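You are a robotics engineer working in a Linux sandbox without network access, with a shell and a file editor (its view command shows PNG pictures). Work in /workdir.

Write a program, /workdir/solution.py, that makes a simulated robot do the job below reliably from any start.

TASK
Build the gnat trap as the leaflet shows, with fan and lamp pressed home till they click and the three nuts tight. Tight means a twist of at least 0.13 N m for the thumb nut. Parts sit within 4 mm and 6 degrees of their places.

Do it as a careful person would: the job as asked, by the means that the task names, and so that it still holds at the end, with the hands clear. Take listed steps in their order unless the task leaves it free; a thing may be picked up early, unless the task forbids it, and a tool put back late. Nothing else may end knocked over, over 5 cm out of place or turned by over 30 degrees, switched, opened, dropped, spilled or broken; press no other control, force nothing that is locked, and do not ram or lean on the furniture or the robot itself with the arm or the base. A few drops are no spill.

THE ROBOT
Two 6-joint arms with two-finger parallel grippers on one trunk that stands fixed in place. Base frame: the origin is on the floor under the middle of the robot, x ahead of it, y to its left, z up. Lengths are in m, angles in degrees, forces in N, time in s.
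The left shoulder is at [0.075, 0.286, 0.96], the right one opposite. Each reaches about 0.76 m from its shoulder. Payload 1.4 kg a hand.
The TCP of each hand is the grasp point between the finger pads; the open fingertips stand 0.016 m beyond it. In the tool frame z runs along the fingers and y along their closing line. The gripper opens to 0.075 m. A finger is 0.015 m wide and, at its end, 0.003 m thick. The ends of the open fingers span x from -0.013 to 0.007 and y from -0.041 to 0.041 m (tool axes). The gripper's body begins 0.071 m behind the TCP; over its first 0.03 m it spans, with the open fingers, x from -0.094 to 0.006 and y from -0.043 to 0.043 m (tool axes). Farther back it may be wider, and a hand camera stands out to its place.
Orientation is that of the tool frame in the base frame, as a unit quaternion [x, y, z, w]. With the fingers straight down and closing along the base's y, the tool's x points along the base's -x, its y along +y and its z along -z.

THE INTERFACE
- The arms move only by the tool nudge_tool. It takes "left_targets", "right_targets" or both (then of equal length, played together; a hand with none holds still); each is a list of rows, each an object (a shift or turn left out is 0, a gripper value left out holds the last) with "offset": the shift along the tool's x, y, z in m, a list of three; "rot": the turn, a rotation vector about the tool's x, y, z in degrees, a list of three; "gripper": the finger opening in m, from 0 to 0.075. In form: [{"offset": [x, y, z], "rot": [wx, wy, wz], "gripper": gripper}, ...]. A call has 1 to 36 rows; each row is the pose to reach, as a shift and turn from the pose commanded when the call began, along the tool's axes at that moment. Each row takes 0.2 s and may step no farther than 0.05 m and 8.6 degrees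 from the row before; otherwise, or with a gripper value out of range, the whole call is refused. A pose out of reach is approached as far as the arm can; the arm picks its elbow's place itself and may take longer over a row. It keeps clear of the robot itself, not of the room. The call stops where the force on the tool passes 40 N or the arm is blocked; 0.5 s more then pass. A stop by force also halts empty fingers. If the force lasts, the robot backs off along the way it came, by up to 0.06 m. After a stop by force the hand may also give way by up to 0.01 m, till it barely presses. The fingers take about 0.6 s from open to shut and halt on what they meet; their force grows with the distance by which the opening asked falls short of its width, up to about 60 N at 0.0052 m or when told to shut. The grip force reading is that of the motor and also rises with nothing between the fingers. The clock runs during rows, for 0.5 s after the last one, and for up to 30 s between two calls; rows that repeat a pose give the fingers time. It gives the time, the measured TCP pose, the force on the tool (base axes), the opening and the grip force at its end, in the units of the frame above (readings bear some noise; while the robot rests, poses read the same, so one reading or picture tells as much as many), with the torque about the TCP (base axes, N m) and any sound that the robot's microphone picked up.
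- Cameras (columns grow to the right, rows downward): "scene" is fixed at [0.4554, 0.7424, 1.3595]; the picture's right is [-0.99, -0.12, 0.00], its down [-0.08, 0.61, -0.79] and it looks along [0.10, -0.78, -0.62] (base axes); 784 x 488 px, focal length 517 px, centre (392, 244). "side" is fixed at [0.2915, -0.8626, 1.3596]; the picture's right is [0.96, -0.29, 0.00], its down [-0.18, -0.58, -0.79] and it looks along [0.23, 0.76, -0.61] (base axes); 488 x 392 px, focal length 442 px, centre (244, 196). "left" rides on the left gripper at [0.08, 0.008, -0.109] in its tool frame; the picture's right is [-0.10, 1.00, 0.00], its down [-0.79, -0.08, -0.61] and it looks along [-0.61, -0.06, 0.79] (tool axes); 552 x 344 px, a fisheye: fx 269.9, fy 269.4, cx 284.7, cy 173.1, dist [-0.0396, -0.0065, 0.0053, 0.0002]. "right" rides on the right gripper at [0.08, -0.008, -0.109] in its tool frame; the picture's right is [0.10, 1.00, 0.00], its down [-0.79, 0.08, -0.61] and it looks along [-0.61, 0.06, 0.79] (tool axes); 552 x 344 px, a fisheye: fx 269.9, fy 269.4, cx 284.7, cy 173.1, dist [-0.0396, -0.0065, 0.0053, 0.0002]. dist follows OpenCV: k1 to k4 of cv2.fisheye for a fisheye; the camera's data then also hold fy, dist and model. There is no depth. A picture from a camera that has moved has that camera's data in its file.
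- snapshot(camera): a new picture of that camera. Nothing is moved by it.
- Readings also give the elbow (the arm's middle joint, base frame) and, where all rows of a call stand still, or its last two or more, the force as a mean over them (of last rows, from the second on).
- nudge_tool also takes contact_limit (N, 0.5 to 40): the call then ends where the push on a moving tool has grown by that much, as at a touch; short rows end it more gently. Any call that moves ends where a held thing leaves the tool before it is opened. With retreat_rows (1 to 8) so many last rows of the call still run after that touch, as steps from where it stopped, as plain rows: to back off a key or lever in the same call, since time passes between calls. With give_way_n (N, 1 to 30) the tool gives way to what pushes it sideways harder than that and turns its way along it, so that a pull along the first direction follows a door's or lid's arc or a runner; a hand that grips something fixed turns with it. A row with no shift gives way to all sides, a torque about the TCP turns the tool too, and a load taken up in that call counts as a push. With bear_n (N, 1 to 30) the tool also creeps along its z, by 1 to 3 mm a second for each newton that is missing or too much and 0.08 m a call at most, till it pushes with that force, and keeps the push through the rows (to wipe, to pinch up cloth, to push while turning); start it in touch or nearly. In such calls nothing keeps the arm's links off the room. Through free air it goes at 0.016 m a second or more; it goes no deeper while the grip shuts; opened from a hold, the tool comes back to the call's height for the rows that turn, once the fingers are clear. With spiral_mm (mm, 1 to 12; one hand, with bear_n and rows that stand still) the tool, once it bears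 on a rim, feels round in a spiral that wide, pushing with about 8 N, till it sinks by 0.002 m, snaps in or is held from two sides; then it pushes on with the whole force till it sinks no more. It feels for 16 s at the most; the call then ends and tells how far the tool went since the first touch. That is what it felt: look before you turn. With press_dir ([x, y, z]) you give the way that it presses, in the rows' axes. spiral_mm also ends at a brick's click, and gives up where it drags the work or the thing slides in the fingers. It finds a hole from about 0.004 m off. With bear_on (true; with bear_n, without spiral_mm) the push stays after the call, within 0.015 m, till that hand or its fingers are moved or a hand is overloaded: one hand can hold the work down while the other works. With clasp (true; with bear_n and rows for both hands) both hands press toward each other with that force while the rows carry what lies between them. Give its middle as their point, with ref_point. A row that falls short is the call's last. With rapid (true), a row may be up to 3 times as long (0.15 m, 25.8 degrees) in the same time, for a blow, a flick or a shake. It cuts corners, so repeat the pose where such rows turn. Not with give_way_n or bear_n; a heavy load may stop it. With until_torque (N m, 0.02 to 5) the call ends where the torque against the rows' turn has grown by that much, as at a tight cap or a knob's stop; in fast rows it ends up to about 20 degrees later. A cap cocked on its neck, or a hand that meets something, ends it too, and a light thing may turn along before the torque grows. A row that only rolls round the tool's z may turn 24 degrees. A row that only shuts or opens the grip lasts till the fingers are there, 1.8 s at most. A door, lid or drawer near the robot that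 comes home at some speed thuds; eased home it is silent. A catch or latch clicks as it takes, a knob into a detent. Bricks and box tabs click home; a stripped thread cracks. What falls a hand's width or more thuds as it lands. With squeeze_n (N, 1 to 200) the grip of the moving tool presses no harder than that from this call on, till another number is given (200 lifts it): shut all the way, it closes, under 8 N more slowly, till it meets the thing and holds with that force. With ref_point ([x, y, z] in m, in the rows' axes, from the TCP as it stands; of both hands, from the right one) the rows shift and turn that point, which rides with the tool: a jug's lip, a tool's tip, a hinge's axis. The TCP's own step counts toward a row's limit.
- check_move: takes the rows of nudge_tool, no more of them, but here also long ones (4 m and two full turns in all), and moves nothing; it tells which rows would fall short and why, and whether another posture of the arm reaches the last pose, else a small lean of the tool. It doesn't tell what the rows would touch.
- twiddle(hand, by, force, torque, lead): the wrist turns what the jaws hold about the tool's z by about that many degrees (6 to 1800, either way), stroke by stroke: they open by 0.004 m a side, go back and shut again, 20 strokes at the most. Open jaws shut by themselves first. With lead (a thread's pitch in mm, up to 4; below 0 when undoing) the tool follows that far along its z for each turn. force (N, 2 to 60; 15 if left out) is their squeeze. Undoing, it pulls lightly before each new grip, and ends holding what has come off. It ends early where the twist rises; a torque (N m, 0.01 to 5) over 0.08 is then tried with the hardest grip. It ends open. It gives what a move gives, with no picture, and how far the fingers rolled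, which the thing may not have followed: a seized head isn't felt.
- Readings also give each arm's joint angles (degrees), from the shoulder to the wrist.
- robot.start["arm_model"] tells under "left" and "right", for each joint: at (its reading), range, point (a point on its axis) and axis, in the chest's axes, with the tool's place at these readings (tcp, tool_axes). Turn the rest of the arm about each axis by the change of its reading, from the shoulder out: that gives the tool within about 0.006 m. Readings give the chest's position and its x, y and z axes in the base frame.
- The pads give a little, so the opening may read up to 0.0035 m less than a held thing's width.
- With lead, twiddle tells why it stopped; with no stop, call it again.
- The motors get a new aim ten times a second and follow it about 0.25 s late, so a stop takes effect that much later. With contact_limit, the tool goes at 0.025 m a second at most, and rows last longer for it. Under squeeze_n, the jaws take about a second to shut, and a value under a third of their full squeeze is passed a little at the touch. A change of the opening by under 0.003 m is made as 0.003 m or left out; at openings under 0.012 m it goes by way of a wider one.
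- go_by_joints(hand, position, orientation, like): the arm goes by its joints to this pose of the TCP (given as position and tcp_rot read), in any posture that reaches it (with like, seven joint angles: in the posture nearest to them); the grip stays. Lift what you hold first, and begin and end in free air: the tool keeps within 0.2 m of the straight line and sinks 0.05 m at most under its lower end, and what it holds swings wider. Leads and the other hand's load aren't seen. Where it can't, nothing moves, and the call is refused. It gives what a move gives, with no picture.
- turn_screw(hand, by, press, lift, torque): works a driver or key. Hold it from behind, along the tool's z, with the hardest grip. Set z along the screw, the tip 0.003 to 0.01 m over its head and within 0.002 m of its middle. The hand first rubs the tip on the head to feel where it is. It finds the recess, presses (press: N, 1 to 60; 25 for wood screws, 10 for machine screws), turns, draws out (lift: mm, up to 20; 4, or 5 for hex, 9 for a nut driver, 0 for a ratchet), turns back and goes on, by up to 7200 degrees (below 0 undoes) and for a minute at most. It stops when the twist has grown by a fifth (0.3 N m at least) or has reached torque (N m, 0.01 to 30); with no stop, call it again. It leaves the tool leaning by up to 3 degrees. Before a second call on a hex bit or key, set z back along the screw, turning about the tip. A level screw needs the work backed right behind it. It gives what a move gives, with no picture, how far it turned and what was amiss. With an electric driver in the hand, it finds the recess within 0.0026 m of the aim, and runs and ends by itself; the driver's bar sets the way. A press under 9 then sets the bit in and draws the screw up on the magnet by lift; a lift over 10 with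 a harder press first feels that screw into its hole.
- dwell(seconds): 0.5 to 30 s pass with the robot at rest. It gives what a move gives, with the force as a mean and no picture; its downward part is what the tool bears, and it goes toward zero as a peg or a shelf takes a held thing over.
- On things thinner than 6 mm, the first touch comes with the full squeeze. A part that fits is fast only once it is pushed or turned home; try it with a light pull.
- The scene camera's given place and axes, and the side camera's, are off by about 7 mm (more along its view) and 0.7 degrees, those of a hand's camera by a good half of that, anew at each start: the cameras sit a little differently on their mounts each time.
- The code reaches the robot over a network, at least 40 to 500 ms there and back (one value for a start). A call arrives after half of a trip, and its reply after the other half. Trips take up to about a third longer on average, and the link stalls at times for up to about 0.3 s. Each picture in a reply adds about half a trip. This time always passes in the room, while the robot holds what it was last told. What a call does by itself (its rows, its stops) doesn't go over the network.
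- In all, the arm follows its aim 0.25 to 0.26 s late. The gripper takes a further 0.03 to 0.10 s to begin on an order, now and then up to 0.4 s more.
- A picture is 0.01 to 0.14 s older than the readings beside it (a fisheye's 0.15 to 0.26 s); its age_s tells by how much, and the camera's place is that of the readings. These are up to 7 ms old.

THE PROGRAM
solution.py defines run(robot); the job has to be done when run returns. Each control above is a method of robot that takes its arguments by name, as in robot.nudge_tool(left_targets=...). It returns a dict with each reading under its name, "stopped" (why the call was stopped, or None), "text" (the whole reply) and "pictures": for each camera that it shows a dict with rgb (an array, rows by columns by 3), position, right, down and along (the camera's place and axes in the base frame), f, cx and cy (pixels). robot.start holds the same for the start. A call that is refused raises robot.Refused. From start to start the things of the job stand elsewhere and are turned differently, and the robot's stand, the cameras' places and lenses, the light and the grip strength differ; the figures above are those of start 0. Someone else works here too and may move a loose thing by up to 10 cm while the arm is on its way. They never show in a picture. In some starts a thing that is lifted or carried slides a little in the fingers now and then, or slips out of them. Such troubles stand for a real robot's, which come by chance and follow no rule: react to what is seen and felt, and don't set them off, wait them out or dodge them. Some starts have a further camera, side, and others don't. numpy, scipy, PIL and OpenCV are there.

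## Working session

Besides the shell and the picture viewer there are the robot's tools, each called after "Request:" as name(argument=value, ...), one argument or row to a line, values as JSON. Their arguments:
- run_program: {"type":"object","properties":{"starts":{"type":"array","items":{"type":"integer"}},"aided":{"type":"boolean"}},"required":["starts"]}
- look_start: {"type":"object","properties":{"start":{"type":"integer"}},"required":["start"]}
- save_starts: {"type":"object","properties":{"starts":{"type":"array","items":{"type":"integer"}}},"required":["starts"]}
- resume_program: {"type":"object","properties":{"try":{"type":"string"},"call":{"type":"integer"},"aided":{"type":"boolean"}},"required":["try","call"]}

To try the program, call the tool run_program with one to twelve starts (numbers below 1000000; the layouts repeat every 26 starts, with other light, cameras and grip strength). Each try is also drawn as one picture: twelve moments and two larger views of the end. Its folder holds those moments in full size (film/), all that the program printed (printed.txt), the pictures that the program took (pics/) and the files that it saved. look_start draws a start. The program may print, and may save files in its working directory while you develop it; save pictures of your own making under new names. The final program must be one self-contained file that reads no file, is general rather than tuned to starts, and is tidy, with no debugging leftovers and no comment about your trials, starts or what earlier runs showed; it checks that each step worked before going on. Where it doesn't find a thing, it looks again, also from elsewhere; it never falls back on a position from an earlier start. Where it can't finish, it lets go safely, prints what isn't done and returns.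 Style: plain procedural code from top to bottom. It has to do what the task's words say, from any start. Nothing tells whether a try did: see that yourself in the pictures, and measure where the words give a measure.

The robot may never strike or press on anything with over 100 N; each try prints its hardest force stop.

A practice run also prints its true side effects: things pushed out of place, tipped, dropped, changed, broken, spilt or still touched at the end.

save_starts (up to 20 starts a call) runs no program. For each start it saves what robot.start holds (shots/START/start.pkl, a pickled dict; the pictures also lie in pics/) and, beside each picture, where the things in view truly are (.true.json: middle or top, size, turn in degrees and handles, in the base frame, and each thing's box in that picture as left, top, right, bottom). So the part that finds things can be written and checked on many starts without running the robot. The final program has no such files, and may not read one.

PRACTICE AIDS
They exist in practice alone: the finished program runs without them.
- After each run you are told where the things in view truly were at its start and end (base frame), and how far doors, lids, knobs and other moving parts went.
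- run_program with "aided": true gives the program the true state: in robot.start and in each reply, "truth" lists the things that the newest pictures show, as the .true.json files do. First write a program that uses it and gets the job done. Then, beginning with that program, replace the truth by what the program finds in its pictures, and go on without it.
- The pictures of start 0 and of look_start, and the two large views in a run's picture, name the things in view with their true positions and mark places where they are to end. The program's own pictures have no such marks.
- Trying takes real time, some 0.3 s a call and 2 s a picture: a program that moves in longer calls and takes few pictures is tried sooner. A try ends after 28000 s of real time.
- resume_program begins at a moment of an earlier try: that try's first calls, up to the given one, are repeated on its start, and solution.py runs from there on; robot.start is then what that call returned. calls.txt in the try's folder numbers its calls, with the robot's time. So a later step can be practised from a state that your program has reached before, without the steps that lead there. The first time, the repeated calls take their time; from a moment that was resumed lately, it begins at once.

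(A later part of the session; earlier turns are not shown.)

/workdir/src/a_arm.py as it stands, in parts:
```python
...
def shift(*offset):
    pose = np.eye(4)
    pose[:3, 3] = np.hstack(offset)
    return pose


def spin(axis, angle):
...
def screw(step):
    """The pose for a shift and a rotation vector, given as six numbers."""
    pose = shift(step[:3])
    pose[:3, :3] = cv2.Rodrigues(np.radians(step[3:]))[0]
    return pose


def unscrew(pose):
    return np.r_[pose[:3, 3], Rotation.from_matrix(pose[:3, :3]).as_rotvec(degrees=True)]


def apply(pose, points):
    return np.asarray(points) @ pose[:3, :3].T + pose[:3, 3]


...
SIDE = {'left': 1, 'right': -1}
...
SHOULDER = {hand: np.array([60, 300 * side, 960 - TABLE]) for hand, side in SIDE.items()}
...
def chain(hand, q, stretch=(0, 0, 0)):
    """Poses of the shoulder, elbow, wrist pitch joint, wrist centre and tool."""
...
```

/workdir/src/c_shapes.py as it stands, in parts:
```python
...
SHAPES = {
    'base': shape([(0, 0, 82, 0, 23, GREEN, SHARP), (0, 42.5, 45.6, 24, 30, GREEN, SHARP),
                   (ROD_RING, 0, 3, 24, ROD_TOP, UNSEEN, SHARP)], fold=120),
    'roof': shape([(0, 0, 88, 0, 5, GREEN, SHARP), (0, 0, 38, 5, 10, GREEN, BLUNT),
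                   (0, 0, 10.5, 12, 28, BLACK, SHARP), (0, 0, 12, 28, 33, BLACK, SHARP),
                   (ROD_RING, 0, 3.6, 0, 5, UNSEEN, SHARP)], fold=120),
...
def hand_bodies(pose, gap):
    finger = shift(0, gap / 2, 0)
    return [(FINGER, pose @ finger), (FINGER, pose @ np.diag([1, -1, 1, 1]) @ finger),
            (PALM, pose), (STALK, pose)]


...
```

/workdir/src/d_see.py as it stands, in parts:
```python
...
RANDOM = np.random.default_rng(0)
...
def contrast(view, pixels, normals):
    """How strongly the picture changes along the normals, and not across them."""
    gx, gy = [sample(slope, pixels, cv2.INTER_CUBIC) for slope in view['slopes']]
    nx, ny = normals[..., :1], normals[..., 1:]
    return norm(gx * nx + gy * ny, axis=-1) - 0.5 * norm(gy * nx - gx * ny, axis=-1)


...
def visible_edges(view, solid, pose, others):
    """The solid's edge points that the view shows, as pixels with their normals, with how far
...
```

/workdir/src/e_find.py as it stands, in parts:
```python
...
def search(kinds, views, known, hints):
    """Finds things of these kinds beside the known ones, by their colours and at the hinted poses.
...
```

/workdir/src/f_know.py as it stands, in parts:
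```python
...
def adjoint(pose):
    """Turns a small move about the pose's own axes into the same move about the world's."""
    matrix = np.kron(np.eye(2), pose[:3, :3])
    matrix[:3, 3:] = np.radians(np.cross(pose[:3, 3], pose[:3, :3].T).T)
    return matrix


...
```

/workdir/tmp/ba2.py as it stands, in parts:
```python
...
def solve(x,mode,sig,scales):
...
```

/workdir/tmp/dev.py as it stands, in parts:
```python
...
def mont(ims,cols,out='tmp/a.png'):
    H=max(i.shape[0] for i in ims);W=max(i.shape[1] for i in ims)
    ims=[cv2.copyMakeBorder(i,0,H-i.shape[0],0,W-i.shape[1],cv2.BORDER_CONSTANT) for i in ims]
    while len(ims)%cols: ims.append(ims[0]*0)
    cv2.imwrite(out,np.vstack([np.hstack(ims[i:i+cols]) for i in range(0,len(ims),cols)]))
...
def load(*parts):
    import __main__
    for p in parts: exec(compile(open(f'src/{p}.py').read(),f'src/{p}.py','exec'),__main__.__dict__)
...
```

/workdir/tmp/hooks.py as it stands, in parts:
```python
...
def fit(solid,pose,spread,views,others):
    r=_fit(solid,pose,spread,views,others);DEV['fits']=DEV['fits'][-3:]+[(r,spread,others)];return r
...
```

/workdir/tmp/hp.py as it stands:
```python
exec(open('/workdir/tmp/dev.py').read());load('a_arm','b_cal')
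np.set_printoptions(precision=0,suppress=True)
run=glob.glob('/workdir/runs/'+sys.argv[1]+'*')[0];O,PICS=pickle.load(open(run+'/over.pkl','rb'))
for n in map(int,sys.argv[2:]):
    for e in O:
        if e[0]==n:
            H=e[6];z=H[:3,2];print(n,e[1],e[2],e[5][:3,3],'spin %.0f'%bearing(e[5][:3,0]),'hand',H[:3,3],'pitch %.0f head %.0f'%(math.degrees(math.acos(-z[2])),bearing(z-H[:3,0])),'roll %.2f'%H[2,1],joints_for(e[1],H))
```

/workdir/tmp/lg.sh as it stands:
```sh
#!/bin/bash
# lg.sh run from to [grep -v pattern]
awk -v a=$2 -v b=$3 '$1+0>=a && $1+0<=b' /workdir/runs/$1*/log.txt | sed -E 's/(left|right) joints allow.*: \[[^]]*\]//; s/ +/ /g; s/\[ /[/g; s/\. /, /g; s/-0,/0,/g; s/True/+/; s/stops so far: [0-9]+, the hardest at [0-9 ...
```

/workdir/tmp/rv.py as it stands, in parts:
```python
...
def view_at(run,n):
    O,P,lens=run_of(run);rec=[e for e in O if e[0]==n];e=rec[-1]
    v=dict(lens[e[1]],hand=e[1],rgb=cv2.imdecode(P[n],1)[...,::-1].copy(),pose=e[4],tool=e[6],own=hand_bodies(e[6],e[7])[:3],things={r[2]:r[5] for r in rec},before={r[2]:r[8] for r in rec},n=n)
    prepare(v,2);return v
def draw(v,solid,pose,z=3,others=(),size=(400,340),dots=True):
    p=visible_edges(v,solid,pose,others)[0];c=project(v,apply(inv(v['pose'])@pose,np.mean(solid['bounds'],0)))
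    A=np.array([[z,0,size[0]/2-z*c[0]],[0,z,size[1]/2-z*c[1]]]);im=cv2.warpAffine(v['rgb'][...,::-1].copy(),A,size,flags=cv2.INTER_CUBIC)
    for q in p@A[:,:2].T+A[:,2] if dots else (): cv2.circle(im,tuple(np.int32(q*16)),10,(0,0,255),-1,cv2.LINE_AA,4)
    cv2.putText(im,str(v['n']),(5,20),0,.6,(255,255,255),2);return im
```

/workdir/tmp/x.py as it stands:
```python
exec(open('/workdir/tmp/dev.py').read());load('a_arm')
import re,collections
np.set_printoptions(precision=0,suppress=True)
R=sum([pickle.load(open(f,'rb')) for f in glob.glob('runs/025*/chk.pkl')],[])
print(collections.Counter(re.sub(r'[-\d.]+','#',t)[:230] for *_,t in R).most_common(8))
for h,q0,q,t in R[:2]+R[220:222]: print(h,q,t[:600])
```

```bash
cd /workdir; cat >> tmp/x.py <<'E'
print(collections.Counter(m for *_,t in R for m in re.findall(r'\(row \d+: ([^;]*)',t)))
def feat(h,q):
    P=chain(h,q);s=np.array([1,SIDE[h],1])
    return P[3][:3,3]*s,P[4][:3,3]*s,apply(P[4],[90,0,-120])*s,P[2][:3,3]*s
n=0
for h,q0,q,t in R:
    m=re.search(r'\(row (\d+): ([^;]*); short by ([\d.]+) m and ([\d.]+)',t)
    if m:
        k=int(m[1]);qq=q0+(q-q0)*k/12;n+=1
        if n<45: print(h[0],k,m[2][-12:],m[3],m[4],qq,*feat(h,qq))
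E
python3 tmp/x.py | tail -46; grep -n "TROUBLE" runs/023_start*/log.txt
```

```text
right [ 13.  70.  45.  40.  78. -19.] every row is in reach
Counter({"the arm would meet the robot's body": 77})
l 12 robot's body 0.045 4.0 [71. 35. 98. 46. 91. 40.] [191. -71. 259.] [156. -50.  91.] [ 76.  -3. 210.] [190. -70. 333.]
l 12 robot's body 0.013 2.0 [ 48.  13. 121.  56.  84.  30.] [249.  88. 297.] [174. 111. 144.] [115. 130. 280.] [258.  78. 369.]
l 12 robot's body 0.007 2.0 [ 20.  28. 162. -31.  32. -67.] [234. 238. 151.] [218. 117.  30.] [238. 265.  11.] [210. 247. 220.]
l 10 robot's body 0.01 7.0 [ 26. -32. 144.  78. 128.  88.] [165. 248. 353.] [168. 323. 198.] [108. 191. 237.] [177. 242. 426.]
l 10 robot's body 0.038 5.0 [ 73.  31. 105.  20. 145.  48.] [179. -80. 264.] [298. -66. 140.] [149. -49. 129.] [170. -52. 332.]
l 10 robot's body 0.024 6.0 [ 65.  30. 106.  64. 147.  95.] [206.  -7. 262.] [294.  79. 142.] [161.  12. 129.] [217. -30. 331.]
l 9 robot's body 0.014 6.0 [-50.   1. 141.  37.  94.  49.] [203. 473. 275.] [205. 440. 106.] [224. 344. 220.] [202. 472. 349.]
l 12 robot's body 0.013 9.0 [ 40.  -5. 148.  48. 104. -51.] [197. 186. 269.] [200. 280. 125.] [202. 328. 267.] [208. 177. 341.]
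l 12 robot's body 0.007 3.0 [ 48.  12. 138.  39. 101. -49.] [220. 124. 243.] [231. 206.  93.] [238. 264. 231.] [228. 116. 317.]
l 11 robot's body 0.042 4.0 [ 70.  39. 107.   3. 102.  17.] [200. -87. 214.] [ 239. -126.   51.] [146. -20. 101.] [187. -51. 277.]
l 12 robot's body 0.01 5.0 [ 50.  13. 136.  42. 103. -49.] [215. 113. 246.] [232. 203. 101.] [241. 252. 242.] [224. 102. 319.]
l 11 robot's body 0.009 0.0 [ 18. -11. 152.  39.  93.  59.] [224. 248. 275.] [197. 225. 107.] [126. 161. 222.] [223. 248. 349.]
l 11 robot's body 0.01 2.0 [-45.  -6. 139.  57.  87.  16.] [202. 443. 307.] [168. 378. 151.] [135. 320. 286.] [211. 452. 380.]
l 12 robot's body 0.029 3.0 [ 64.  32. 102.  52.  86.  35.] [224. -34. 262.] [168.  -3. 102.] [102.  33. 232.] [227. -40. 335.]
r 8 robot's body 0.02 5.0 [  8. -37. 142.  49.  93.   1.] [203. 279. 379.] [238. 282. 210.] [105. 294. 278.] [171. 284. 445.]
r 12 robot's body 0.054 8.0 [ 71.  43. 128. -44.  79.  -8.] [177. -36. 155.] [ 187. -144.   21.] [173.   5.  20.] [157.  19. 200.]
r 12 robot's body 0.044 7.0 [ 68.  54.  82.  19.  56. -50.] [ 238. -145.  191.] [ 192. -208.   38.] [279. -89.  68.] [ 226. -116.  258.]
r 8 robot's body 0.016 1.0 [-27. -17. 141.  53.  91.  13.] [223. 385. 332.] [195. 363. 164.] [123. 300. 279.] [220. 383. 406.]
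r 11 robot's body 0.013 3.0 [ 19. -33. 138.  56.  90.  -2.] [203. 251. 387.] [216. 247. 216.] [100. 291. 299.] [180. 259. 457.]
r 8 robot's body 0.021 4.0 [-41.  -3. 139.  52.  83.  24.] [217. 439. 295.] [195. 368. 140.] [161. 310. 274.] [225. 446. 368.]
r 11 robot's body 0.003 1.0 [ 49.  28. 125.  18.  57. -70.] [268.  58. 206.] [230.  15.  44.] [308. 134.  93.] [261.  66. 280.]
r 12 robot's body 0.032 4.0 [ 48.  -5. 141.  38.  75. 115.] [207. 138. 296.] [172.  57. 149.] [151.   8. 289.] [201. 145. 370.]
r 11 robot's body 0.009 3.0 [ 53. -37. 141.  76. 118.  82.] [130. 209. 376.] [159. 238. 209.] [ 43. 166. 273.] [130. 209. 450.]
r 9 robot's body 0.004 1.0 [-16. -18. 137.  57.  90.  -5.] [241. 352. 351.] [210. 346. 182.] [113. 328. 295.] [236. 350. 425.]
r 12 robot's body 0.007 1.0 [ 74.  65.  43.  81.  99. -45.] [ 199. -179.  264.] [ 238. -110.  111.] [268. -56. 248.] [ 202. -190.  337.]
r 11 robot's body 0.023 1.0 [ 49.   5. 138.  37.  91.  92.] [215. 120. 269.] [185.  93. 102.] [117.  30. 220.] [215. 120. 343.]
r 12 robot's body 0.03 2.0 [ 39.   8. 133.  49.  75.  55.] [251. 147. 274.] [162. 118. 130.] [117. 103. 272.] [262. 139. 347.]
r 11 robot's body 0.004 0.0 [ 56.  11. 119.  50.  89.  98.] [227.  56. 316.] [193.  25. 150.] [128. -35. 272.] [227.  56. 390.]
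r 10 robot's body 0.004 0.0 [ 44.   7. 149.  19. 103.  55.] [214. 151. 229.] [211. 160.  58.] [ 97. 131. 152.] [209. 156. 303.]
r 8 robot's body 0.01 4.0 [-58.   5. 131.  53.  82.  25.] [191. 508. 297.] [192. 433. 142.] [177. 368. 277.] [197. 517. 371.]
r 10 robot's body 0.009 2.0 [ 13. -10. 136.  63.  90.  -2.] [251. 255. 329.] [183. 274. 172.] [116. 292. 305.] [263. 253. 402.]
r 11 robot's body 0.018 3.0 [ 46. -26. 159.  39. 115.  65.] [153. 202. 280.] [180. 222. 112.] [ 57. 171. 181.] [146. 210. 354.]
r 10 robot's body 0.006 1.0 [-16.  -2. 156.   3.  93.   4.] [253. 355. 241.] [274. 366.  71.] [153. 319. 147.] [225. 347. 309.]
r 11 robot's body 0.015 8.0 [-21.  -9. 153.  38.  82. -95.] [219. 361. 264.] [211. 379.  93.] [183. 481. 199.] [222. 362. 338.]
r 9 robot's body 0.013 4.0 [-61.  15. 142.  27.  60. -75.] [173. 507. 221.] [204. 466.  57.] [ 75. 514. 118.] [175. 511. 295.]
r 11 robot's body 0.021 3.0 [ 81.  52.  63.  79. 150.  98.] [ 135. -151.  278.] [ 251. -106.  158.] [ 106. -138.  139.] [ 138. -169.  349.]
l 10 robot's body 0.011 2.0 [ 52.   8. 146.  -2.  88.  -4.] [216. 100. 243.] [239.  67.  76.] [164. 180. 139.] [194. 128. 308.]
l 8 robot's body 0.021 1.0 [-33. -24. 143.  51.  89.  -5.] [201. 391. 343.] [188. 385. 172.] [ 91. 334. 275.] [190. 384. 416.]
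l 12 robot's body 0.018 5.0 [ 30.  -8. 161.  -0.  79. -21.] [215. 210. 242.] [239. 178.  75.] [158. 287. 138.] [187. 226. 308.]
l 11 robot's body 0.022 8.0 [ 40. -15. 145.  51.  90. -19.] [196. 187. 309.] [171. 228. 144.] [126. 303. 266.] [197. 186. 383.]
l 10 robot's body 0.01 4.0 [ 46.  -4. 137.  53.  94. -32.] [209. 146. 309.] [198. 208. 148.] [181. 282. 278.] [214. 141. 382.]
l 9 robot's body 0.026 7.0 [ 35. -43. 144.  43.  90.  -2.] [172. 222. 387.] [223. 188. 226.] [107. 273. 271.] [136. 247. 447.]
l 9 robot's body 0.009 1.0 [ 29.  10. 149.  -1.  94.   4.] [268. 186. 225.] [292. 181.  55.] [173. 230. 131.] [244. 199. 293.]
l 12 robot's body 0.081 9.0 [ 81.  47. 101.  -5. 148.  48.] [ 130. -133.  185.] [ 260. -159.   75.] [ 116. -130.   44.] [123. -89. 244.]
runs/023_start26/log.txt:72:  61 TROUBLE the hand met something 1028
runs/023_start26/log.txt:86:  73 TROUBLE 0.0751 is not a number from 0 to 0.075 67
runs/023_start26/log.txt:87:  73 TROUBLE 0.0751 is not a number from 0 to 0.075 67
runs/023_start26/log.txt:88:  73 TROUBLE 0.0751 is not a number from 0 to 0.075 67
runs/023_start26/log.txt:89:  73 TROUBLE 0.0751 is not a number from 0 to 0.075 67
runs/023_start26/log.txt:90:  73 TROUBLE 0.0751 is not a number from 0 to 0.075 67
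runs/023_start28/log.txt:396: 259 TROUBLE the short does not show at its seat 1444
runs/023_start28/log.txt:398: 260 TROUBLE 0.0751 is not a number from 0 to 0.075 67
runs/023_start28/log.txt:400: 261 TROUBLE 0.0751 is not a number from 0 to 0.075 67
runs/023_start28/log.txt:402: 262 TROUBLE 0.0751 is not a number from 0 to 0.075 67
runs/023_start28/log.txt:404: 263 TROUBLE 0.0751 is not a number from 0 to 0.075 67
runs/023_start28/log.txt:406: 264 TROUBLE 0.0751 is not a number from 0 to 0.075 67
runs/023_start29/log.txt:795: 481 TROUBLE the lamp does not go in 1430
runs/023_start29/log.txt:866: 549 TROUBLE the grip does not suit the place 1365
runs/023_start29/log.txt:1013: 660 TROUBLE the lamp did not click 1531
runs/023_start29/log.txt:1303: 873 TROUBLE the fingers missed the nut 1351
runs/023_start29/log.txt:1353: 927 TROUBLE the fingers missed the nut 1351
runs/023_start29/log.txt:1399: 980 TROUBLE the fingers missed the nut 1351
runs/023_start29/log.txt:1440:1029 TROUBLE the hand met something 1028
runs/023_start29/log.txt:1443:1031 TROUBLE the hand met something 1028
runs/023_start29/log.txt:1446:1033 TROUBLE the hand met something 1028
runs/023_start30/log.txt:323: 227 TROUBLE a part slipped out of the fingers 987
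runs/023_start30/log.txt:380: 281 TROUBLE the hand met something 1028
runs/023_start30/log.txt:697: 460 TROUBLE the rotor does not go in 1430
runs/023_start30/log.txt:969: 612 TROUBLE the rotor does not go in 1430
runs/023_start30/log.txt:1017: 659 TROUBLE no rotor is in sight 1477
runs/023_start30/log.txt:1059: 702 TROUBLE no rotor is in sight 1477
runs/023_start30/log.txt:1104: 745 TROUBLE no rotor is in sight 1477
runs/023_start30/log.txt:1147: 788 TROUBLE no rotor is in sight 1477
```

```bash
cd /workdir; cat > tmp/x.py <<'E'
exec(open('/workdir/tmp/dev.py').read());load('a_arm','b_cal','c_shapes')
import re,collections
np.set_printoptions(precision=0,suppress=True)
R=sum([pickle.load(open(f,'rb')) for f in glob.glob('runs/025*/chk.pkl')],[])
D=[]
def feat(h,q):
    P=chain(h,q);s=np.array([1,SIDE[h],1])
    cam=apply(P[4],[88,0,-120]);pts=np.vstack([apply(p,so['corners']) for so,p in hand_bodies(P[4],75)]+[arm for arm in [P[3][:3,3],P[2][:3,3]]])
    up=np.array([P[0][:3,3]+(P[1][:3,3]-P[0][:3,3])*t for t in np.linspace(0,1,20)])
    body=np.array([[0,y,z] for y in np.linspace(-300,300,31) for z in(240,)])
    return cdist([cam],up).min(),cdist(pts,up).min(),cdist([cam],[SHOULDER[h]]).min(),pts[:,0].min(),P[3][0,3],np.hypot(*cam[:2]),np.hypot(pts[:,0],pts[:,1]).min()
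for h,q0,q,t in R:
    m=re.search(r'\(row (\d+): ([^;]*); short by ([\d.]+) m and ([\d.]+)',t)
    k=int(m[1]) if m else 13
    for j in range(max(1,k-4),min(k,12)+1): qq=q0+(q-q0)*j/12;D.append((j==k,*feat(h,qq),*qq,float(m[3])*1000 if j==k else 0))
D=np.array(D);B=D[D[:,0]>0];G=D[D[:,0]==0]
print(B[np.argsort(B[:,1])][:,1:])
for i in range(1,8): print(i,np.sort(G[:,i])[[0,3,10,30,100,300]])
E
python3 tmp/x.py
```

```text
[[ 41.  23.  59. ...  89.  -5.  21.]
 [ 42.  32.  85. ...  90.  -2.   8.]
 [ 45.  37.  61. ...  93.   1.  20.]
 ...
 [396. 250. 432. ... 114.  15.  48.]
 [406. 252. 460. ... 149.  45.  75.]
 [424. 252. 476. ... 148.  48.  81.]]
1 [ 54.  61.  66.  77.  95. 135.]
2 [ 37.  40.  46.  53.  70. 102.]
3 [ 72.  79.  87.  99. 121. 160.]
4 [-14.   7.  24.  50.  79. 119.]
5 [ 27.  66.  95. 128. 172. 218.]
6 [ 86.  98. 120. 144. 190. 244.]
7 [ 55.  79.  93. 116. 159. 210.]
```

```bash
cd /workdir; cat >> tmp/x.py <<'E'
np.set_printoptions(threshold=100000)
for b in B[np.argsort(B[:,1])][:,1:]: print(*b.round().astype(int))
E
python3 tmp/x.py | tail -77 | paste - - | column -t -s$'\t'; W=170 tmp/lg.sh 023_start29 858 873; python3 tmp/hp.py 023_start29 $(seq 860 872) | head -5
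```

```text
 858 r 7 t1803 z203.3 F [2, 0.4 5.7] T-0.02 gap23.9/28 
 858 down 0.0 [0.9 1, 1.3 0.3 -0.2 -0.2]
 859 r 2 t1804 z201.8 F [-0.2 0.4 1, ] T-0.01 gap28.9/0 
 860 r 6 t1806 z250.0 F [-5.2 -1.2 -1, ] T0.00 gap28.9/0 
 861 see l base + 0.72 123 [2.1 -1.4 0.1 0, 0, -0.2] chi 7
 861 see l roof + 0.79 130 [0.1 -1, 1.7 0.1 0.1 0, ] chi 1
 862 see r base + 0.81 26 [-1, 2.3 0.3 0.1 0, -0.1] chi 3
 862 see r roof + 0.69 147 [-0.4 1, -0.6 0.2 0, 1.1] chi 10
 862 seen + [-0.2 -0.1 1.4 0.4 0.2 1.1]
 863 r 19 t1812 z286.8 F [1.6 -1.2 1.1] T-0.02 gap28.9/0 
 864 l 26 t1818 z285.2 F [1, 0.5 0.1] T0.01 gap74.9/0 
 864 == step 15 a nut real 2318 cpu 366
 864 plan nut 7 right 35 2.0
 865 r 2 t1824 z287.1 F [1.1 -0.7 0.8] T0.00 gap35.9/0 
 866 r 19 t1828 z83.9 F [0.5 -0.1 0, ] T0.02 gap35.9/0 
 867 see r nut7 + 0.84 61 [-2.1 0.6 -0.3 0, 0.1 0, ] chi 1
 868 r 21 t1832 z62.0 F [1.5 -2.1 -0.6] T0.00 gap35.9/0 
 869 see r nut7 + 0.87 70 [0, -0.2 0.4 -0.1 0, 0, ] chi 0
 870 r 17 t1837 z26.4 F [0.2 0.3 0.7] T-0.04 gap35.9/0 
 871 see r nut7 + 0.95 77 [-0.3 -0.1 0.3 0, 0, 0, ] chi 0
 872 r 17 t1841 z26.8 F [1.3 -1.5 -1.7] T0.00 gap35.9/0 
 873 r 2 t1844 z26.9 F [0, -0.4 -0.5] T-0.02 gap0.0/12 30 
 873 TROUBLE the fingers missed the nut 1351
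861 left base [ 572. -224.   -1.] spin -7 hand [521.  -4. 284.] pitch 45 head -75 roll -0.01 [ 27.  45.  43.  59.  58. -38.]
861 left roof [ 572. -225.  163.] spin -7 hand [521.  -4. 284.] pitch 45 head -75 roll -0.01 [ 27.  45.  43.  59.  58. -38.]
862 right base [ 572. -224.   -1.] spin -7 hand [ 568. -223.  241.] pitch 25 head -13 roll 0.01 [10. 46. 44. 66. 99. 22.]
862 right roof [ 571. -224.  163.] spin -6 hand [ 568. -224.  242.] pitch 25 head -13 roll 0.01 [10. 46. 44. 66. 99. 22.]
867 right nut 7 [ 276. -433.   -0.] spin 0 hand [ 263. -445.   81.] pitch 14 head -121 roll -0.02 [-53.  20. 131.  36.  78.  66.]bash: column: command not found
```

```bash
cd /workdir; python3 tmp/x.py | tail -77 | paste - - 
```

```text
41 23 59 68 201 348 321 -33 -24 143 51 89 -5 21	42 32 85 32 159 308 281 -22 -44 136 70 90 -2 8
45 37 61 89 203 313 288 8 -37 142 49 93 1 20	49 36 65 84 172 292 222 35 -43 144 43 90 -2 26
49 38 88 97 251 315 273 13 -10 136 63 90 -2 9	49 37 59 72 132 319 291 -12 -63 142 47 97 4 7
52 40 73 79 203 307 260 19 -33 138 56 90 -2 13	55 31 75 98 223 326 302 -27 -17 141 53 91 13 16
57 40 83 95 241 347 320 -16 -18 137 57 90 -5 4	57 32 72 100 196 327 203 40 -15 145 51 90 -19 22
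66 40 91 109 202 349 332 -45 -6 139 57 87 16 10	70 44 86 70 161 235 209 45 -38 145 45 116 31 13
88 63 108 136 217 351 335 -41 -3 139 52 83 24 21	103 79 114 109 231 408 307 4 -13 149 46 92 -41 8
103 79 119 136 204 364 342 -43 -13 144 40 97 34 8	104 33 118 82 165 221 207 26 -32 144 78 128 88 10
109 35 134 102 169 372 200 43 -23 142 70 98 -41 13	109 85 128 137 209 333 185 46 -4 137 53 94 -32 10
110 82 122 126 210 328 312 -27 -13 159 16 104 29 16	117 90 142 128 191 411 389 -58 5 131 53 82 25 10
120 102 134 132 253 355 329 -16 -2 156 3 93 4 6	125 37 138 21 130 173 147 53 -37 141 76 118 82 9
125 98 143 137 213 413 394 -54 21 133 40 83 22 17	129 84 141 36 153 181 155 46 -26 159 39 115 65 18
130 109 143 82 172 406 383 -54 -7 160 -3 85 -8 10	130 105 142 132 215 327 240 30 -8 161 0 79 -21 18
133 81 146 135 197 383 219 40 -5 148 48 104 -51 13	141 99 154 101 224 206 187 18 -11 152 39 93 59 9
144 117 157 71 178 424 397 -54 0 157 0 78 -22 15	151 123 184 96 249 174 148 48 13 121 56 84 30 13
154 132 202 138 219 226 150 62 30 109 58 94 -11 23	156 133 172 131 203 412 386 -50 1 141 37 94 49 14
156 130 171 152 214 299 200 41 -3 157 -5 74 -21 6	158 139 173 151 268 288 263 29 10 149 -1 94 4 9
165 56 179 109 180 194 171 23 -30 147 65 103 92 9	166 141 182 156 220 354 190 48 12 138 39 101 -49 7
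169 144 188 151 215 347 185 50 13 136 42 103 -49 10	172 138 188 127 205 334 150 40 -11 155 15 58 -54 27
172 144 189 124 205 343 147 48 -6 141 36 76 -58 9	172 154 189 138 216 243 178 52 8 146 -2 88 -4 11
176 150 192 154 219 373 200 45 10 143 32 100 -57 9	179 155 393 87 155 204 166 79 71 38 79 94 -26 73
179 88 196 138 231 434 232 12 -12 144 56 64 -93 12	180 151 194 79 214 165 138 44 7 149 19 103 55 4
184 141 207 98 251 157 136 39 8 133 49 75 55 30	192 173 325 158 228 211 168 69 56 68 70 94 -14 10
204 176 413 133 199 273 200 74 65 43 81 99 -45 7	204 130 218 161 237 499 336 -12 7 156 18 91 -81 5
206 118 222 148 219 514 333 -21 -9 153 38 82 -95 15	221 196 271 80 224 109 83 64 32 102 52 86 35 29
223 200 246 138 201 225 140 66 32 115 30 89 -22 37	230 179 246 57 173 519 454 -61 15 142 27 60 -75 13
245 181 262 149 206 369 197 52 18 143 20 105 -81 17	255 228 306 53 191 78 55 71 35 98 46 91 40 45
256 240 303 145 230 175 149 66 40 96 35 91 4 5	258 175 275 92 215 123 99 49 5 138 37 91 92 23
278 132 290 159 234 355 198 20 28 162 -31 32 -67 7	290 144 308 120 207 153 126 48 -5 141 38 75 115 32
295 252 333 111 200 236 151 69 28 100 32 74 -39 24	302 228 325 138 206 162 140 65 30 106 64 147 95 24
312 213 342 102 227 133 106 56 11 119 50 89 98 4	315 235 333 157 268 335 157 49 28 125 18 57 -70 3
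317 252 353 9 105 59 39 83 26 101 32 116 48 33	330 252 360 121 200 148 123 70 39 107 3 102 17 42
334 252 424 14 107 127 102 84 42 77 38 116 45 36	336 225 452 86 135 175 149 81 52 63 79 150 98 21
349 252 377 131 179 158 139 73 31 105 20 145 48 38	357 247 382 122 197 205 173 70 30 115 -16 68 -17 31
366 230 385 120 177 173 144 71 43 128 -44 79 -8 54	370 211 391 158 198 202 162 66 36 137 -68 80 -3 6
371 239 408 64 171 135 114 72 29 108 52 109 114 37	383 252 442 134 267 308 178 62 40 89 38 41 -72 17
385 227 402 121 259 257 131 54 38 129 -21 21 -55 50	389 252 479 121 238 292 216 68 54 82 19 56 -50 44
396 250 432 116 160 170 149 76 40 112 -29 114 15 48	406 252 460 86 127 183 149 81 38 96 5 149 45 75
424 252 476 89 130 175 143 81 47 101 -5 148 48 81	
```

View /workdir/start0/pics/000_scene.png

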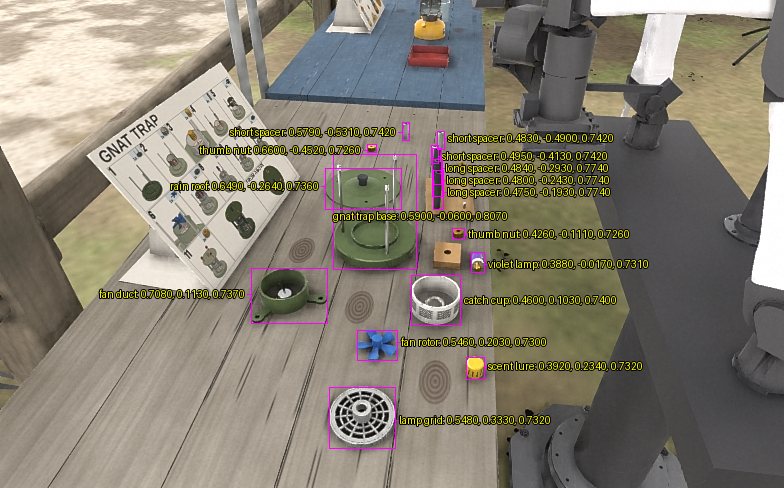

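```bash
cd /workdir; cat > tmp/x.py <<'E'
exec(open('/workdir/tmp/dev.py').read());load('a_arm','b_cal','c_shapes')
import re,collections
from scipy.optimize import differential_evolution as de
np.set_printoptions(precision=0,suppress=True,threshold=10000)
R=sum([pickle.load(open(f,'rb')) for f in glob.glob('runs/025*/chk.pkl')],[])
Q=[];Yb=[];PT=[];UPd=[];BL=[]
def pts(h,q):
    P=chain(h,q);s=np.array([1,SIDE[h],1])
    p=np.vstack([apply(p,so['corners']) for so,p in hand_bodies(P[4],75)])
    balls=np.vstack([apply(P[2], [(-35 * i, 0, 0) for i in range(8)]),apply(P[3], [(0, 0, 37), (0, 0, 0), (30, 0, 0), (55, 0, 0)])])
    up=np.array([P[0][:3,3]+(P[1][:3,3]-P[0][:3,3])*t for t in np.linspace(-.2,1,20)])
    return p*s,balls*s,cdist(p,up).min()
for h,q0,q,t in R:
    m=re.search(r'\(row (\d+): ([^;]*); short by ([\d.]+) m and ([\d.]+)',t)
    k=int(m[1]) if m else 13
    for j in range(max(1,k-2),min(k,12)+1):
        qq=q0+(q-q0)*j/12;p,b,u=pts(h,qq)
        if p[:,0].min()<300: Q.append(qq);Yb.append(j==k);PT.append(p);BL.append(b);UPd.append(u)
Q,Yb,PT,BL,UPd=map(np.array,(Q,Yb,PT,BL,UPd));print(len(Q),Yb.sum())
def dist(x):
    x0,y0,z0,z1,r,rb=x
    def box(P): return np.max([P[...,0]-x0,abs(P[...,1])-y0,z0-P[...,2],P[...,2]-z1],0).min(1)
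    return np.min([box(PT),box(BL)-rb,UPd-r],0)
def cost(x):
    d=dist(x);return np.sum(np.where(Yb,np.tanh(d.clip(0)/10)*3,np.tanh(-d.clip(max=0)/10)))
r=de(cost,[(120,260),(350,600),(-100,170),(150,220),(20,70),(20,50)],maxiter=40,popsize=10,seed=1);print(r.x,r.fun);d=dist(r.x)
for i in np.flatnonzero((Yb&(d>2))|(~Yb&(d<-5))): print(Yb[i],round(d[i]),Q[i])
E
python3 tmp/x.py
```

```text
1142 77
[161. 431.  43. 152.  40.  33.] 20.50152050357592
False -7 [-45.  -5. 135.  59.  87.  14.]
False -13 [ -5. -31. 162.   9.  94.   4.]
False -15 [ -3. -34. 168.   3.  95.   5.]
False -16 [ 88. -25. 157.  37. 153.  78.]
False -12 [-18. -33. 154.  23.  74. -19.]
False -15 [-17. -36. 159.  18.  72. -20.]
False -9 [-35.   5. 147.  14.  83. -29.]
False -8 [ 33. -13. 141.  54.  90. -18.]
False -6 [ 34. -28. 153.  20.  82. -10.]
False -10 [ 40. -31. 158.  14.  82. -10.]
False -5 [ -50.  -14.  139.   59.   79. -107.]
False -22 [-32. -52. 156.  53.  49. -51.]
False -15 [-31. -57. 161.  50.  45. -55.]
False -16 [-21. -40. 152.  27.  76. -14.]
False -29 [-19. -44. 157.  22.  75. -15.]
False -34 [-16. -62. 161.  20.  47. -17.]
False -23 [-14. -68. 167.  15.  43. -18.]
False -11 [-52.  -6. 154.   4.  85.  -8.]
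False -13 [ 50. -55. 156.  18. 115.  13.]
False -6 [-62.  -3. 151.  14. 104.  36.]
False -14 [-52.  -0. 151.   8.  79. -20.]
```

```bash
cd /workdir; W=190 tmp/lg.sh 023_start30 273 282; python3 tmp/hp.py 023_start30 $(seq 274 282) | head -5; W=190 tmp/lg.sh 023_start26 57 62; grep -n "reply\[" runs/023_start30/solution.py | head; grep -h "  \. " runs/02[234]*/log.txt | sed -E 's/.*gap[0-9.]+\/[0-9-]+//; s/[0-9.-]+/#/g' | sort | uniq -c | sort -rn | head -20
```

```text
 273 l 2 t760 z270.0 F [-0.3 0.5 0.2] T0.01 gap16.7/0 
 274 l 23 t765 z41.1 F [-8.6 3.1 5.4] T0.01 gap16.7/0 
 275 see l duct + 0.68 261 [-7.7 -4.2 -2.6 0.3 -0.1 2.2] chi 5
 276 l 6 t768 z35.7 F [-5.8 0.6 0.3] T0.03 gap16.7/0 
 277 l 12 t771 z34.8 F [-1.3 0.2 1.3] T0.05 gap16.7/0 
 278 see l duct + 0.81 162 [1.3 -1.3 -0.3 0, 0, 0.8] chi 1
 279 l 10 t774 z13.2 F [-1.2 -10.3 22.2] T1.09 gap16.7/0 
 280 see l duct + 0.54 136 [3.3 1.8 -5.5 0.6 -0.4 0.2] chi 17
 281 l 11 t777 z7.9 F [-7.4 7, 10.1] T0.08 gap16.6/0  stopped in row 4 (left hand): the force on the tool passed its limit at 40 N (the readings are from after the stop); the commanded pose 
 281 TROUBLE the hand met something 1028
 282 l 2 t778 z9.1 F [-4.9 6.7 12.3] T-0.16 gap26.3/0 
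275 left duct [674. 158.  -1.] spin 111 hand [618. 151.  42.] pitch 27 head -36 roll -0.04 [ 13.  70.  45.  40.  78. -19.]
278 left duct [674. 159.  -1.] spin 112 hand [621.  80.  38.] pitch 56 head -59 roll -0.08 [ 13.  65.  69.   3.  50. -28.]
280 left duct [674. 159.  -1.] spin 112 hand [626.  65.  22.] pitch 59 head -56 roll -0.15 [ 13.  69.  68.  -5.  49. -21.]
 57 r 17 t172 z196.1 F [-1.3 0.8 0, ] T-0.02 gap75.1/0 
 58 see r base + 0.73 456 [0.2 -1.2 0.7 0.1 0, -0.1] chi 1
 58 see r cup + 0.47 32 [0.2 0.4 -1, 0, 0.4 0, ] chi 2 0.82 28 [6.3 -1.5 2.5 6.7 -4.1 0, ] chi 3
 59 l 2 t174 z263.5 F [1.4 -0.5 -1.5] T-0.01 gap3.2/29 
 60 l 3 t176 z261.5 F [-3.7 1.6 -1.2] T0.04 gap3.2/29 
 61 l 18 t180 z156.0 F [0.2 -0.3 2, ] T0.15 gap3.2/30  stopped in row 17 (left hand): the force on the tool passed its limit at 40 N (the readings are from after the stop); the commanded pos
 61 TROUBLE the hand met something 1028
 62 l 2 t181 z155.2 F [-2.2 2.1 1.6] T0.08 gap3.2/29 
983:        CLICKS.extend(re.findall('heard:.*(snap|click)', reply['text']))
985:        if reply['stopped'] or 'out of reach' in reply:
987:            need('left the tool' not in str(reply['stopped']), 'a part slipped out of the fingers')
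   1668  
    729  stops so far: #, the hardest at # N
     20  # 
     17  # stops so far: #, the hardest at # N
      3  the right forearm leant on something, up to # N hardest press of base, trunk or arm so far: # N stops so far: #, the hardest at # N
      3  hardest press of base, trunk or arm so far: # N stops so far: #, the hardest at # N
      2  the right forearm leant on something, up to # N hardest press of base, trunk or arm so far: # N stops so far: #, the hardest at # N stopped in row # (right hand): the arm was blocked (forearm on something outside); the commanded pose is now the measured one
      2  stops so far: #, the hardest at # N stopped in row # (left hand): the force on the tool passed its limit at # N (the readings are from after the stop); the commanded pose is now the measured one
      1  the right forearm leant on something, up to # N stops so far: #, the hardest at # N stopped in row # (right hand): the arm was blocked (forearm on something outside); the commanded pose is now the measured one
      1  stopped in row # (left hand): the held thing left the tool; the commanded pose is now the measured one
      1  heard: snap stops so far: #, the hardest at # N stopped in row # (right hand): the force on the tool passed its limit at # N (the readings are from after the stop); the commanded pose is now the measured one
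      1  heard: snap stops so far: #, the hardest at # N
```

```bash
cd /workdir; W=210 tmp/lg.sh 023_start30 226 236 find;  W=110 tmp/lg.sh 023_start30 2 12 find; python3 - <<'E'
import pickle,numpy as np
np.set_printoptions(precision=1,suppress=True)
exec(open('/workdir/tmp/dev.py').read());load('a_arm','b_cal')
for k in(5,6):
    k,n,B,T,J,N,A,L,G=pickle.load(open(f'runs/023_start30/state{k}.pkl','rb'))
    for h in A:
        P=shift(np.multiply(N[h+'_position'],1000)-[0,0,720]);P[:3,:3]=Rotation.from_quat(N[h+'_tcp_rot']).as_matrix()
        print(k,n,h,unscrew(inv(A[h])@P),L[h])
E
```

```text
 226 l 4 t626 z47.6 F [1.4 0.5 -2.1] T-0.07 gap5.0/30 
 227 l 21 t628 z100.2 F [2.1 -0.2 -0.4] T0.00 gap0.0/25 stopped in row 5 (left hand): the held thing left the tool; the commanded pose is now the measured one
 227 TROUBLE a part slipped out of the fingers 987
 228 l 2 t629 z100.3 F [2.1 -0.8 -0.2] T-0.01 gap0.0/25 
 229 l 2 t630 z101.2 F [-0.6 0.2 -0.4] T-0.02 gap17.0/0 
 230 l 2 t632 z101.2 F [0.3 -0.2 -0.2] T0.03 gap27.0/0 
 231 l 25 t638 z285.8 F [-0.4 -0.8 -1.6] T0.02 gap27.0/0 
 232 r 2 t639 z283.1 F [0.4 0.4 0.2] T0.03 gap30.9/0 
 233 l 4 t641 z280.8 F [-1.3 -0.7 -1.7] T0.00 gap74.6/0 
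 234 r 4 t643 z278.8 F [1.3 -0.4 1.7] T0.01 gap74.5/0 
 235 l 9 t646 z257.6 F [-1, -1.4 0.1] T0.00 gap74.6/0 
 2 r 9 t7 z280.0 F [1.3 -0.2 0.6] T0.03 gap75.0/0 
 3 l 7 t9 z241.8 F [0, 0, 0.9] T0.02 gap75.0/0 
 5 l 13 t13 z240.6 F [0, -0.7 0, ] T0.04 gap75.0/0 
 7 l 16 t18 z239.3 F [1.7 0.4 1.2] T0.00 gap75.0/0 
 9 l 12 t21 z240.5 F [-1.3 0.9 -0.9] T0.01 gap75.0/0 
 11 l 18 t26 z239.6 F [3.7 -0.5 1.2] T0.03 gap75.0/0 
5 325 left [-3.04  0.67  5.3  -0.12  0.44  1.04] [ 0.37  0.6  -0.15  0.16 -0.22  0.17]
5 325 right [-0.55 -0.95 -0.1   0.22 -0.06 -0.82] [-0.02 -0.01  0.14 -0.15  0.03 -0.12]
6 788 left [-36.74 -42.57  20.9   -1.64   6.57   9.55] [ 0.18 -0.04  1.64 -2.04 -0.22 -0.33]
6 788 right [ 97.08  88.75 124.5   -9.51  17.13  15.44] [-0.02 -0.01  0.14 -0.15  0.03 -0.12]
```

```bash
cd /workdir; grep -n "plan press" runs/023_start*/log.txt; W=150 tmp/lg.sh 023_start29 640 660 'see'; W=150 tmp/lg.sh 023_start29 704 722 'see|find';  W=150 tmp/lg.sh 023_start29 310 328 'see|find'
```

```text
runs/023_start29/log.txt:461: 305 plan press rotor right 20 1.1
runs/023_start29/log.txt:976: 637 plan press lamp right 20 1.1
runs/023_start29/log.txt:1050: 702 plan press lamp right 20 1.1
 640 l 26 t1358 z282.3 F [-3.2 1.2 -0.2] T0.02 gap74.9/0 
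 641 r 19 t1363 z203.8 F [2, 0.8 0.5] T0.00 gap0.0/13 
 642 r 3 t1364 z181.9 F [5.2 1, 0.1] T-0.02 gap0.0/12 
 645 r 2 t1366 z182.6 F [0.7 -0.5 0.4] T-0.02 gap0.0/13 
 646 r 3 t1367 z177.1 F [4.6 0.5 0, ] T0.01 gap0.0/13 
 647 r 7 t1369 z174.6 F [3.8 -0.3 4.6] T-0.03 gap0.0/12 
 647 press 6 [5.1 0.5 2.4 -0.3 0.9 -0.1]
 648 r 7 t1372 z172.5 F [-3.9 0, 7, ] T-0.02 gap0.0/13 
 648 press 12 [8.3 0.7 3.1 -0.3 1.9 -0.1]
 649 r 6 t1373 z170.9 F [1.5 0.6 14.2] T-0.02 gap0.0/12 
 649 press 17 [9.6 0.7 4.3 -0.3 2.1 0, ]
 650 r 6 t1375 z169.5 F [1.6 0.6 17.4] T0.01 gap0.0/12 
 650 press 22 [11, 0.7 5.2 -0.3 2.3 0, ]
 651 r 5 t1377 z167.3 F [3, 0.4 21.2] T-0.01 gap0.0/13 
 651 press 26 [13.3 1.4 6.6 -0.3 2.5 0, ]
 652 r 5 t1379 z166.0 F [-0.6 0.1 23, ] T0.01 gap0.0/13 
 652 press 30 [14.1 1.3 7.6 -0.3 3, 0, ]
 653 r 4 t1380 z163.7 F [3.8 0.8 25.2] T0.01 gap0.0/13 
 653 press 33 [15.6 1.1 9.4 -0.3 3.1 0.2]
 654 r 4 t1382 z161.5 F [0.1 0, 24.3] T0.00 gap0.0/13 
 654 press 36 [17.1 1, 11.1 -0.3 3.7 0, ]
 655 r 12 t1385 z178.6 F [-4.6 -0.2 -0.4] T-0.02 gap0.0/13 
 656 r 3 t1386 z188.4 F [7.7 1, 0.3] T-0.05 gap0.0/13 
 658 r 3 t1388 z204.6 F [-3.5 0.6 -0.9] T0.01 gap0.0/12 
 659 r 20 t1392 z286.6 F [1.7 -0.2 0.5] T0.00 gap0.0/13 
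 660 l 26 t1398 z282.4 F [1.1 1.5 1.4] T-0.01 gap74.9/0 
 660 TROUBLE the lamp did not click 1531
 704 l 2 t1507 z281.7 F [-0.2 0.2 0.2] T-0.03 gap74.9/0 
 705 l 25 t1513 z285.5 F [-2.7 1.2 -0.9] T0.02 gap74.9/0 
 706 r 20 t1517 z208.0 F [-4.1 -1, -1, ] T0.05 gap0.0/28 
 707 r 4 t1519 z187.6 F [0.7 0.5 0.9] T0.03 gap0.0/28 
 710 r 2 t1521 z182.7 F [3.1 0.1 0.2] T-0.01 gap0.0/28 
 711 r 4 t1522 z178.6 F [-5, -1.3 -0.2] T-0.03 gap0.0/28 
 712 r 7 t1524 z173.7 F [-0.5 0, 3.3] T0.01 gap0.0/28 
 712 press 6 [6.4 0.2 2.6 -0.2 1.3 -0.2]
 713 r 6 t1526 z171.4 F [2.6 -0.1 9.5] T0.00 gap0.0/28 
 713 press 12 [10, 0.3 3.5 -0.2 2.1 -0.1]
 714 r 6 t1528 z169.9 F [2.6 1.4 13.8] T0.05 gap0.0/28 heard: snap 
 714 press 17 [10.4 0.3 5, -0.2 2.2 -0.1]
 715 r 6 t1530 z178.7 F [-3.8 -1.9 -0.4] T0.01 gap0.0/28 
 716 r 3 t1531 z189.0 F [-4.1 -1.2 -0.4] T-0.02 gap0.0/28 
 718 r 3 t1533 z206.1 F [-3.7 -0.1 -0.9] T0.02 gap0.0/28 
 719 r 19 t1538 z286.5 F [2.1 -1, 0.5] T0.02 gap0.0/28 
 720 l 26 t1543 z284.6 F [2.1 0.9 0.9] T-0.04 gap74.9/0 
 720 == step 11 a long spacer real 1873 cpu 337
 720 plan long 8 right 40 0.6
 721 r 2 t1551 z286.4 F [0.6 0.2 0, ] T0.01 gap30.0/0 
 722 r 19 t1556 z179.4 F [-2.6 0.6 0.3] T0.03 gap30.0/0 
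 310 r 4 t736 z132.9 F [1.8 0.9 0.5] T-0.03 gap0.0/6 
 313 r 2 t738 z131.9 F [-3.4 0, -0.5] T-0.03 gap0.0/6 
 314 r 5 t740 z125.2 F [-3.2 -0.6 0.1] T0.01 gap0.0/6 
 315 r 7 t742 z121.7 F [3.4 0.3 6.1] T0.02 gap0.0/6 
 315 press 6 [4.6 0, 1.4 0.1 0.9 0, ]
 316 r 6 t744 z120.0 F [3.2 -0.3 9, ] T0.01 gap0.0/6 
 316 press 12 [6, 0, 2.7 0, 0.7 0, ]
 317 r 6 t746 z118.6 F [-1.9 0.1 12.1] T-0.03 gap0.0/6 
 317 press 17 [7.8 -0.3 3.3 0.1 1.6 0, ]
 318 r 6 t747 z121.0 F [4.5 0.3 5, ] T0.01 gap0.0/0 heard: snap  stopped in row 5 (right hand): the force on the tool passed its limit at 40 N (the re
 318 press 22 [2.2 0, 3.1 0.1 0.6 -0.1]
 319 r 1 t748 z122.1 F [4.5 1.6 0.7] T0.01 gap0.0/0 
 320 r 3 t749 z131.5 F [-1.1 -0.5 -0.7] T0.01 gap0.0/0 
 322 r 4 t751 z152.8 F [-1.5 -1.1 -0.5] T-0.01 gap0.0/0 
 323 r 20 t756 z286.8 F [2.3 -1.6 1.1] T-0.03 gap0.0/0 
 324 l 29 t762 z283.9 F [1.1 0.3 0, ] T0.02 gap74.8/0 
 324 == step 8 the grid real 1010 cpu 233
 324 plan relay grid left [487.1 -94.5 0, ] 3
 325 l 2 t782 z284.1 F [-0.2 -0.1 0.3] T-0.04 gap39.8/0 
 326 l 22 t787 z76.7 F [-5, 0.3 0.3] T-0.02 gap39.8/0 
 328 l 6 t789 z75.4 F [-0.8 -0.6 0.1] T-0.02 gap39.8/0 
```

```bash
cd /workdir; cat > tmp/t4.py <<'E'
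exec(open('/workdir/tmp/rv.py').read());load('f_know')
def sharp(solid,pose,views):
    return np.mean(np.tanh(np.hstack([[0]]+[contrast(v,*visible_edges(v,solid,pose,[])[:2]) for v in views]).clip(0)/.35))
def planar(H,s,t):
    A=adjoint(inv(H)@shift(0,0,10));return A@np.diag([s,s/4,s,t/4,t,t/4])**2@A.T
def refine(solid,P,sp,v,k=2):
    for i in range(k):
        M,b,sup,n=fit(solid,P,sp,[v],[]);P=P@screw(sp@np.linalg.solve(np.eye(6)+M@sp,b));sp=sp/4
    return P,sup
ims=[]
for run,name,n0,ns in(('023_start26','cup',51,(51,55,65)),('023_start30','rotor',375,(375,378,386)),('023_start29','lamp',546,(546,549))):
    v=view_at(run,n0);solid=SHAPES[name];H0=inv(v['tool'])@v['things'][name]
    H0=inv(v['tool'])@refine(solid,v['tool']@H0,np.diag([1,1,1,2,2,5.])**2,v)[0]
    for n in ns:
        v=view_at(run,n);R=[];t=time.time()
        for a in [*range(-24,25,4)]*2:
            T=shift(0,0,10)@screw(RANDOM.normal(size=6)*[1.5,0,1.5,0,0,0])@spin(Y,a)@shift(0,0,-10);P,sup=refine(solid,v['tool']@T@H0,planar(H0,2.5,3),v)
            R.append((sharp(solid,P,[v]),sup,unscrew(shift(0,0,-10)@inv(v['tool'])@P@inv(H0)@shift(0,0,10)),P))
        R.sort(key=lambda r:-r[0]);print(name,n,'%.2fs'%((time.time()-t)))
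        for r in R[0],R[2],R[6],R[14]: print('   %.2f %.2f'%r[:2],r[2].round(1))
        if name=='cup' or n==ns[-1]: ims.append(draw(v,solid,R[0][3],1.6,size=(500,400)))
mont(ims,3)
E
python3 tmp/t4.py
```

```text
cup 51 1.14s
   0.88 0.79 [-0.2  0.  -0.1 -0.  -0.6  0.3]
   0.87 0.82 [-0.2  0.1  0.1 -0.1 -0.3  0.1]
   0.87 0.82 [-0.3  0.  -0.2 -0.2 -1.   0.3]
   0.67 0.54 [ -1.8  -0.4  -2.9  -1.  -15.5   1.3]
cup 55 1.15s
   0.76 0.80 [ 1.7 -0.1  5.1 -0.6 -7.8  1.2]
   0.75 0.79 [ 1.5 -1.2  3.  -0.2 -5.7  0.3]
   0.72 0.71 [ 0.2  0.2  4.8  0.  -5.7  0.5]
   0.53 0.40 [ -5.    0.1   6.    0.9 -12.4  -0.5]
cup 65 1.10s
   0.79 0.70 [ 1.6 -0.5  4.6 -0.8 -8.6  1.3]
   0.78 0.73 [-0.4  0.4  4.7  0.6 -5.9 -0.7]
   0.76 0.64 [-0.2  0.   4.5  0.2 -5.4  0.1]
   0.59 0.45 [ -1.5  -0.5   1.7  -0.5 -15.4   0.8]
rotor 375 1.08s
   0.91 0.84 [ 0.4  0.1 -0.8 -0.   0.  -0.1]
   0.91 0.84 [ 0.6  0.  -1.1 -0.3 -0.2 -0.1]
   0.91 0.86 [ 0.3  0.  -0.5 -0.   0.1 -0.1]
   0.91 0.86 [ 0.3  0.1 -0.6  0.   0.1 -0. ]
rotor 378 1.08s
   0.91 0.73 [ 1.4  0.2 -2.6 -1.7 10.6  1. ]
   0.91 0.73 [ 1.4  0.2 -2.7 -1.7 10.6  1. ]
   0.88 0.66 [ 2.1  0.7 -3.2 -1.3 11.7 -0. ]
   0.67 0.47 [-1.1 -0.6  2.1 -0.3  3.3  0. ]
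rotor 386 1.10s
   0.89 0.76 [ 1.1  0.4 -2.3 -1.3 10.9  0.6]
   0.89 0.77 [ 0.6  0.1 -1.6 -1.  11.6  1.4]
   0.89 0.73 [ 1.4  0.5 -2.7 -1.  10.9  0.5]
   0.71 0.55 [-0.2 -0.3  0.3 -0.9  6.3  0.3]
lamp 546 1.10s
   0.84 0.65 [-0.4 -0.   0.8 -0.   0.4 -0.1]
   0.83 0.60 [ 0.1 -0.  -0.1  0.  -0.   0.1]
   0.83 0.64 [ 0.2 -0.  -0.9  0.  -0.7  0.1]
   0.80 0.65 [ 2.3 -0.1  1.3 -0.   8.3 -0.2]
lamp 549 1.07s
   0.86 0.70 [-2.3 -0.6  5.9 -0.   2.2 -0.1]
   0.86 0.55 [-0.1 -0.2  5.6 -0.1  8.1 -0.3]
   0.86 0.67 [-1.8 -0.4  4.  -0.1  0.4 -0.4]
   0.85 0.62 [-1.5 -0.2  2.8 -0.  -0.9 -0.5]
```

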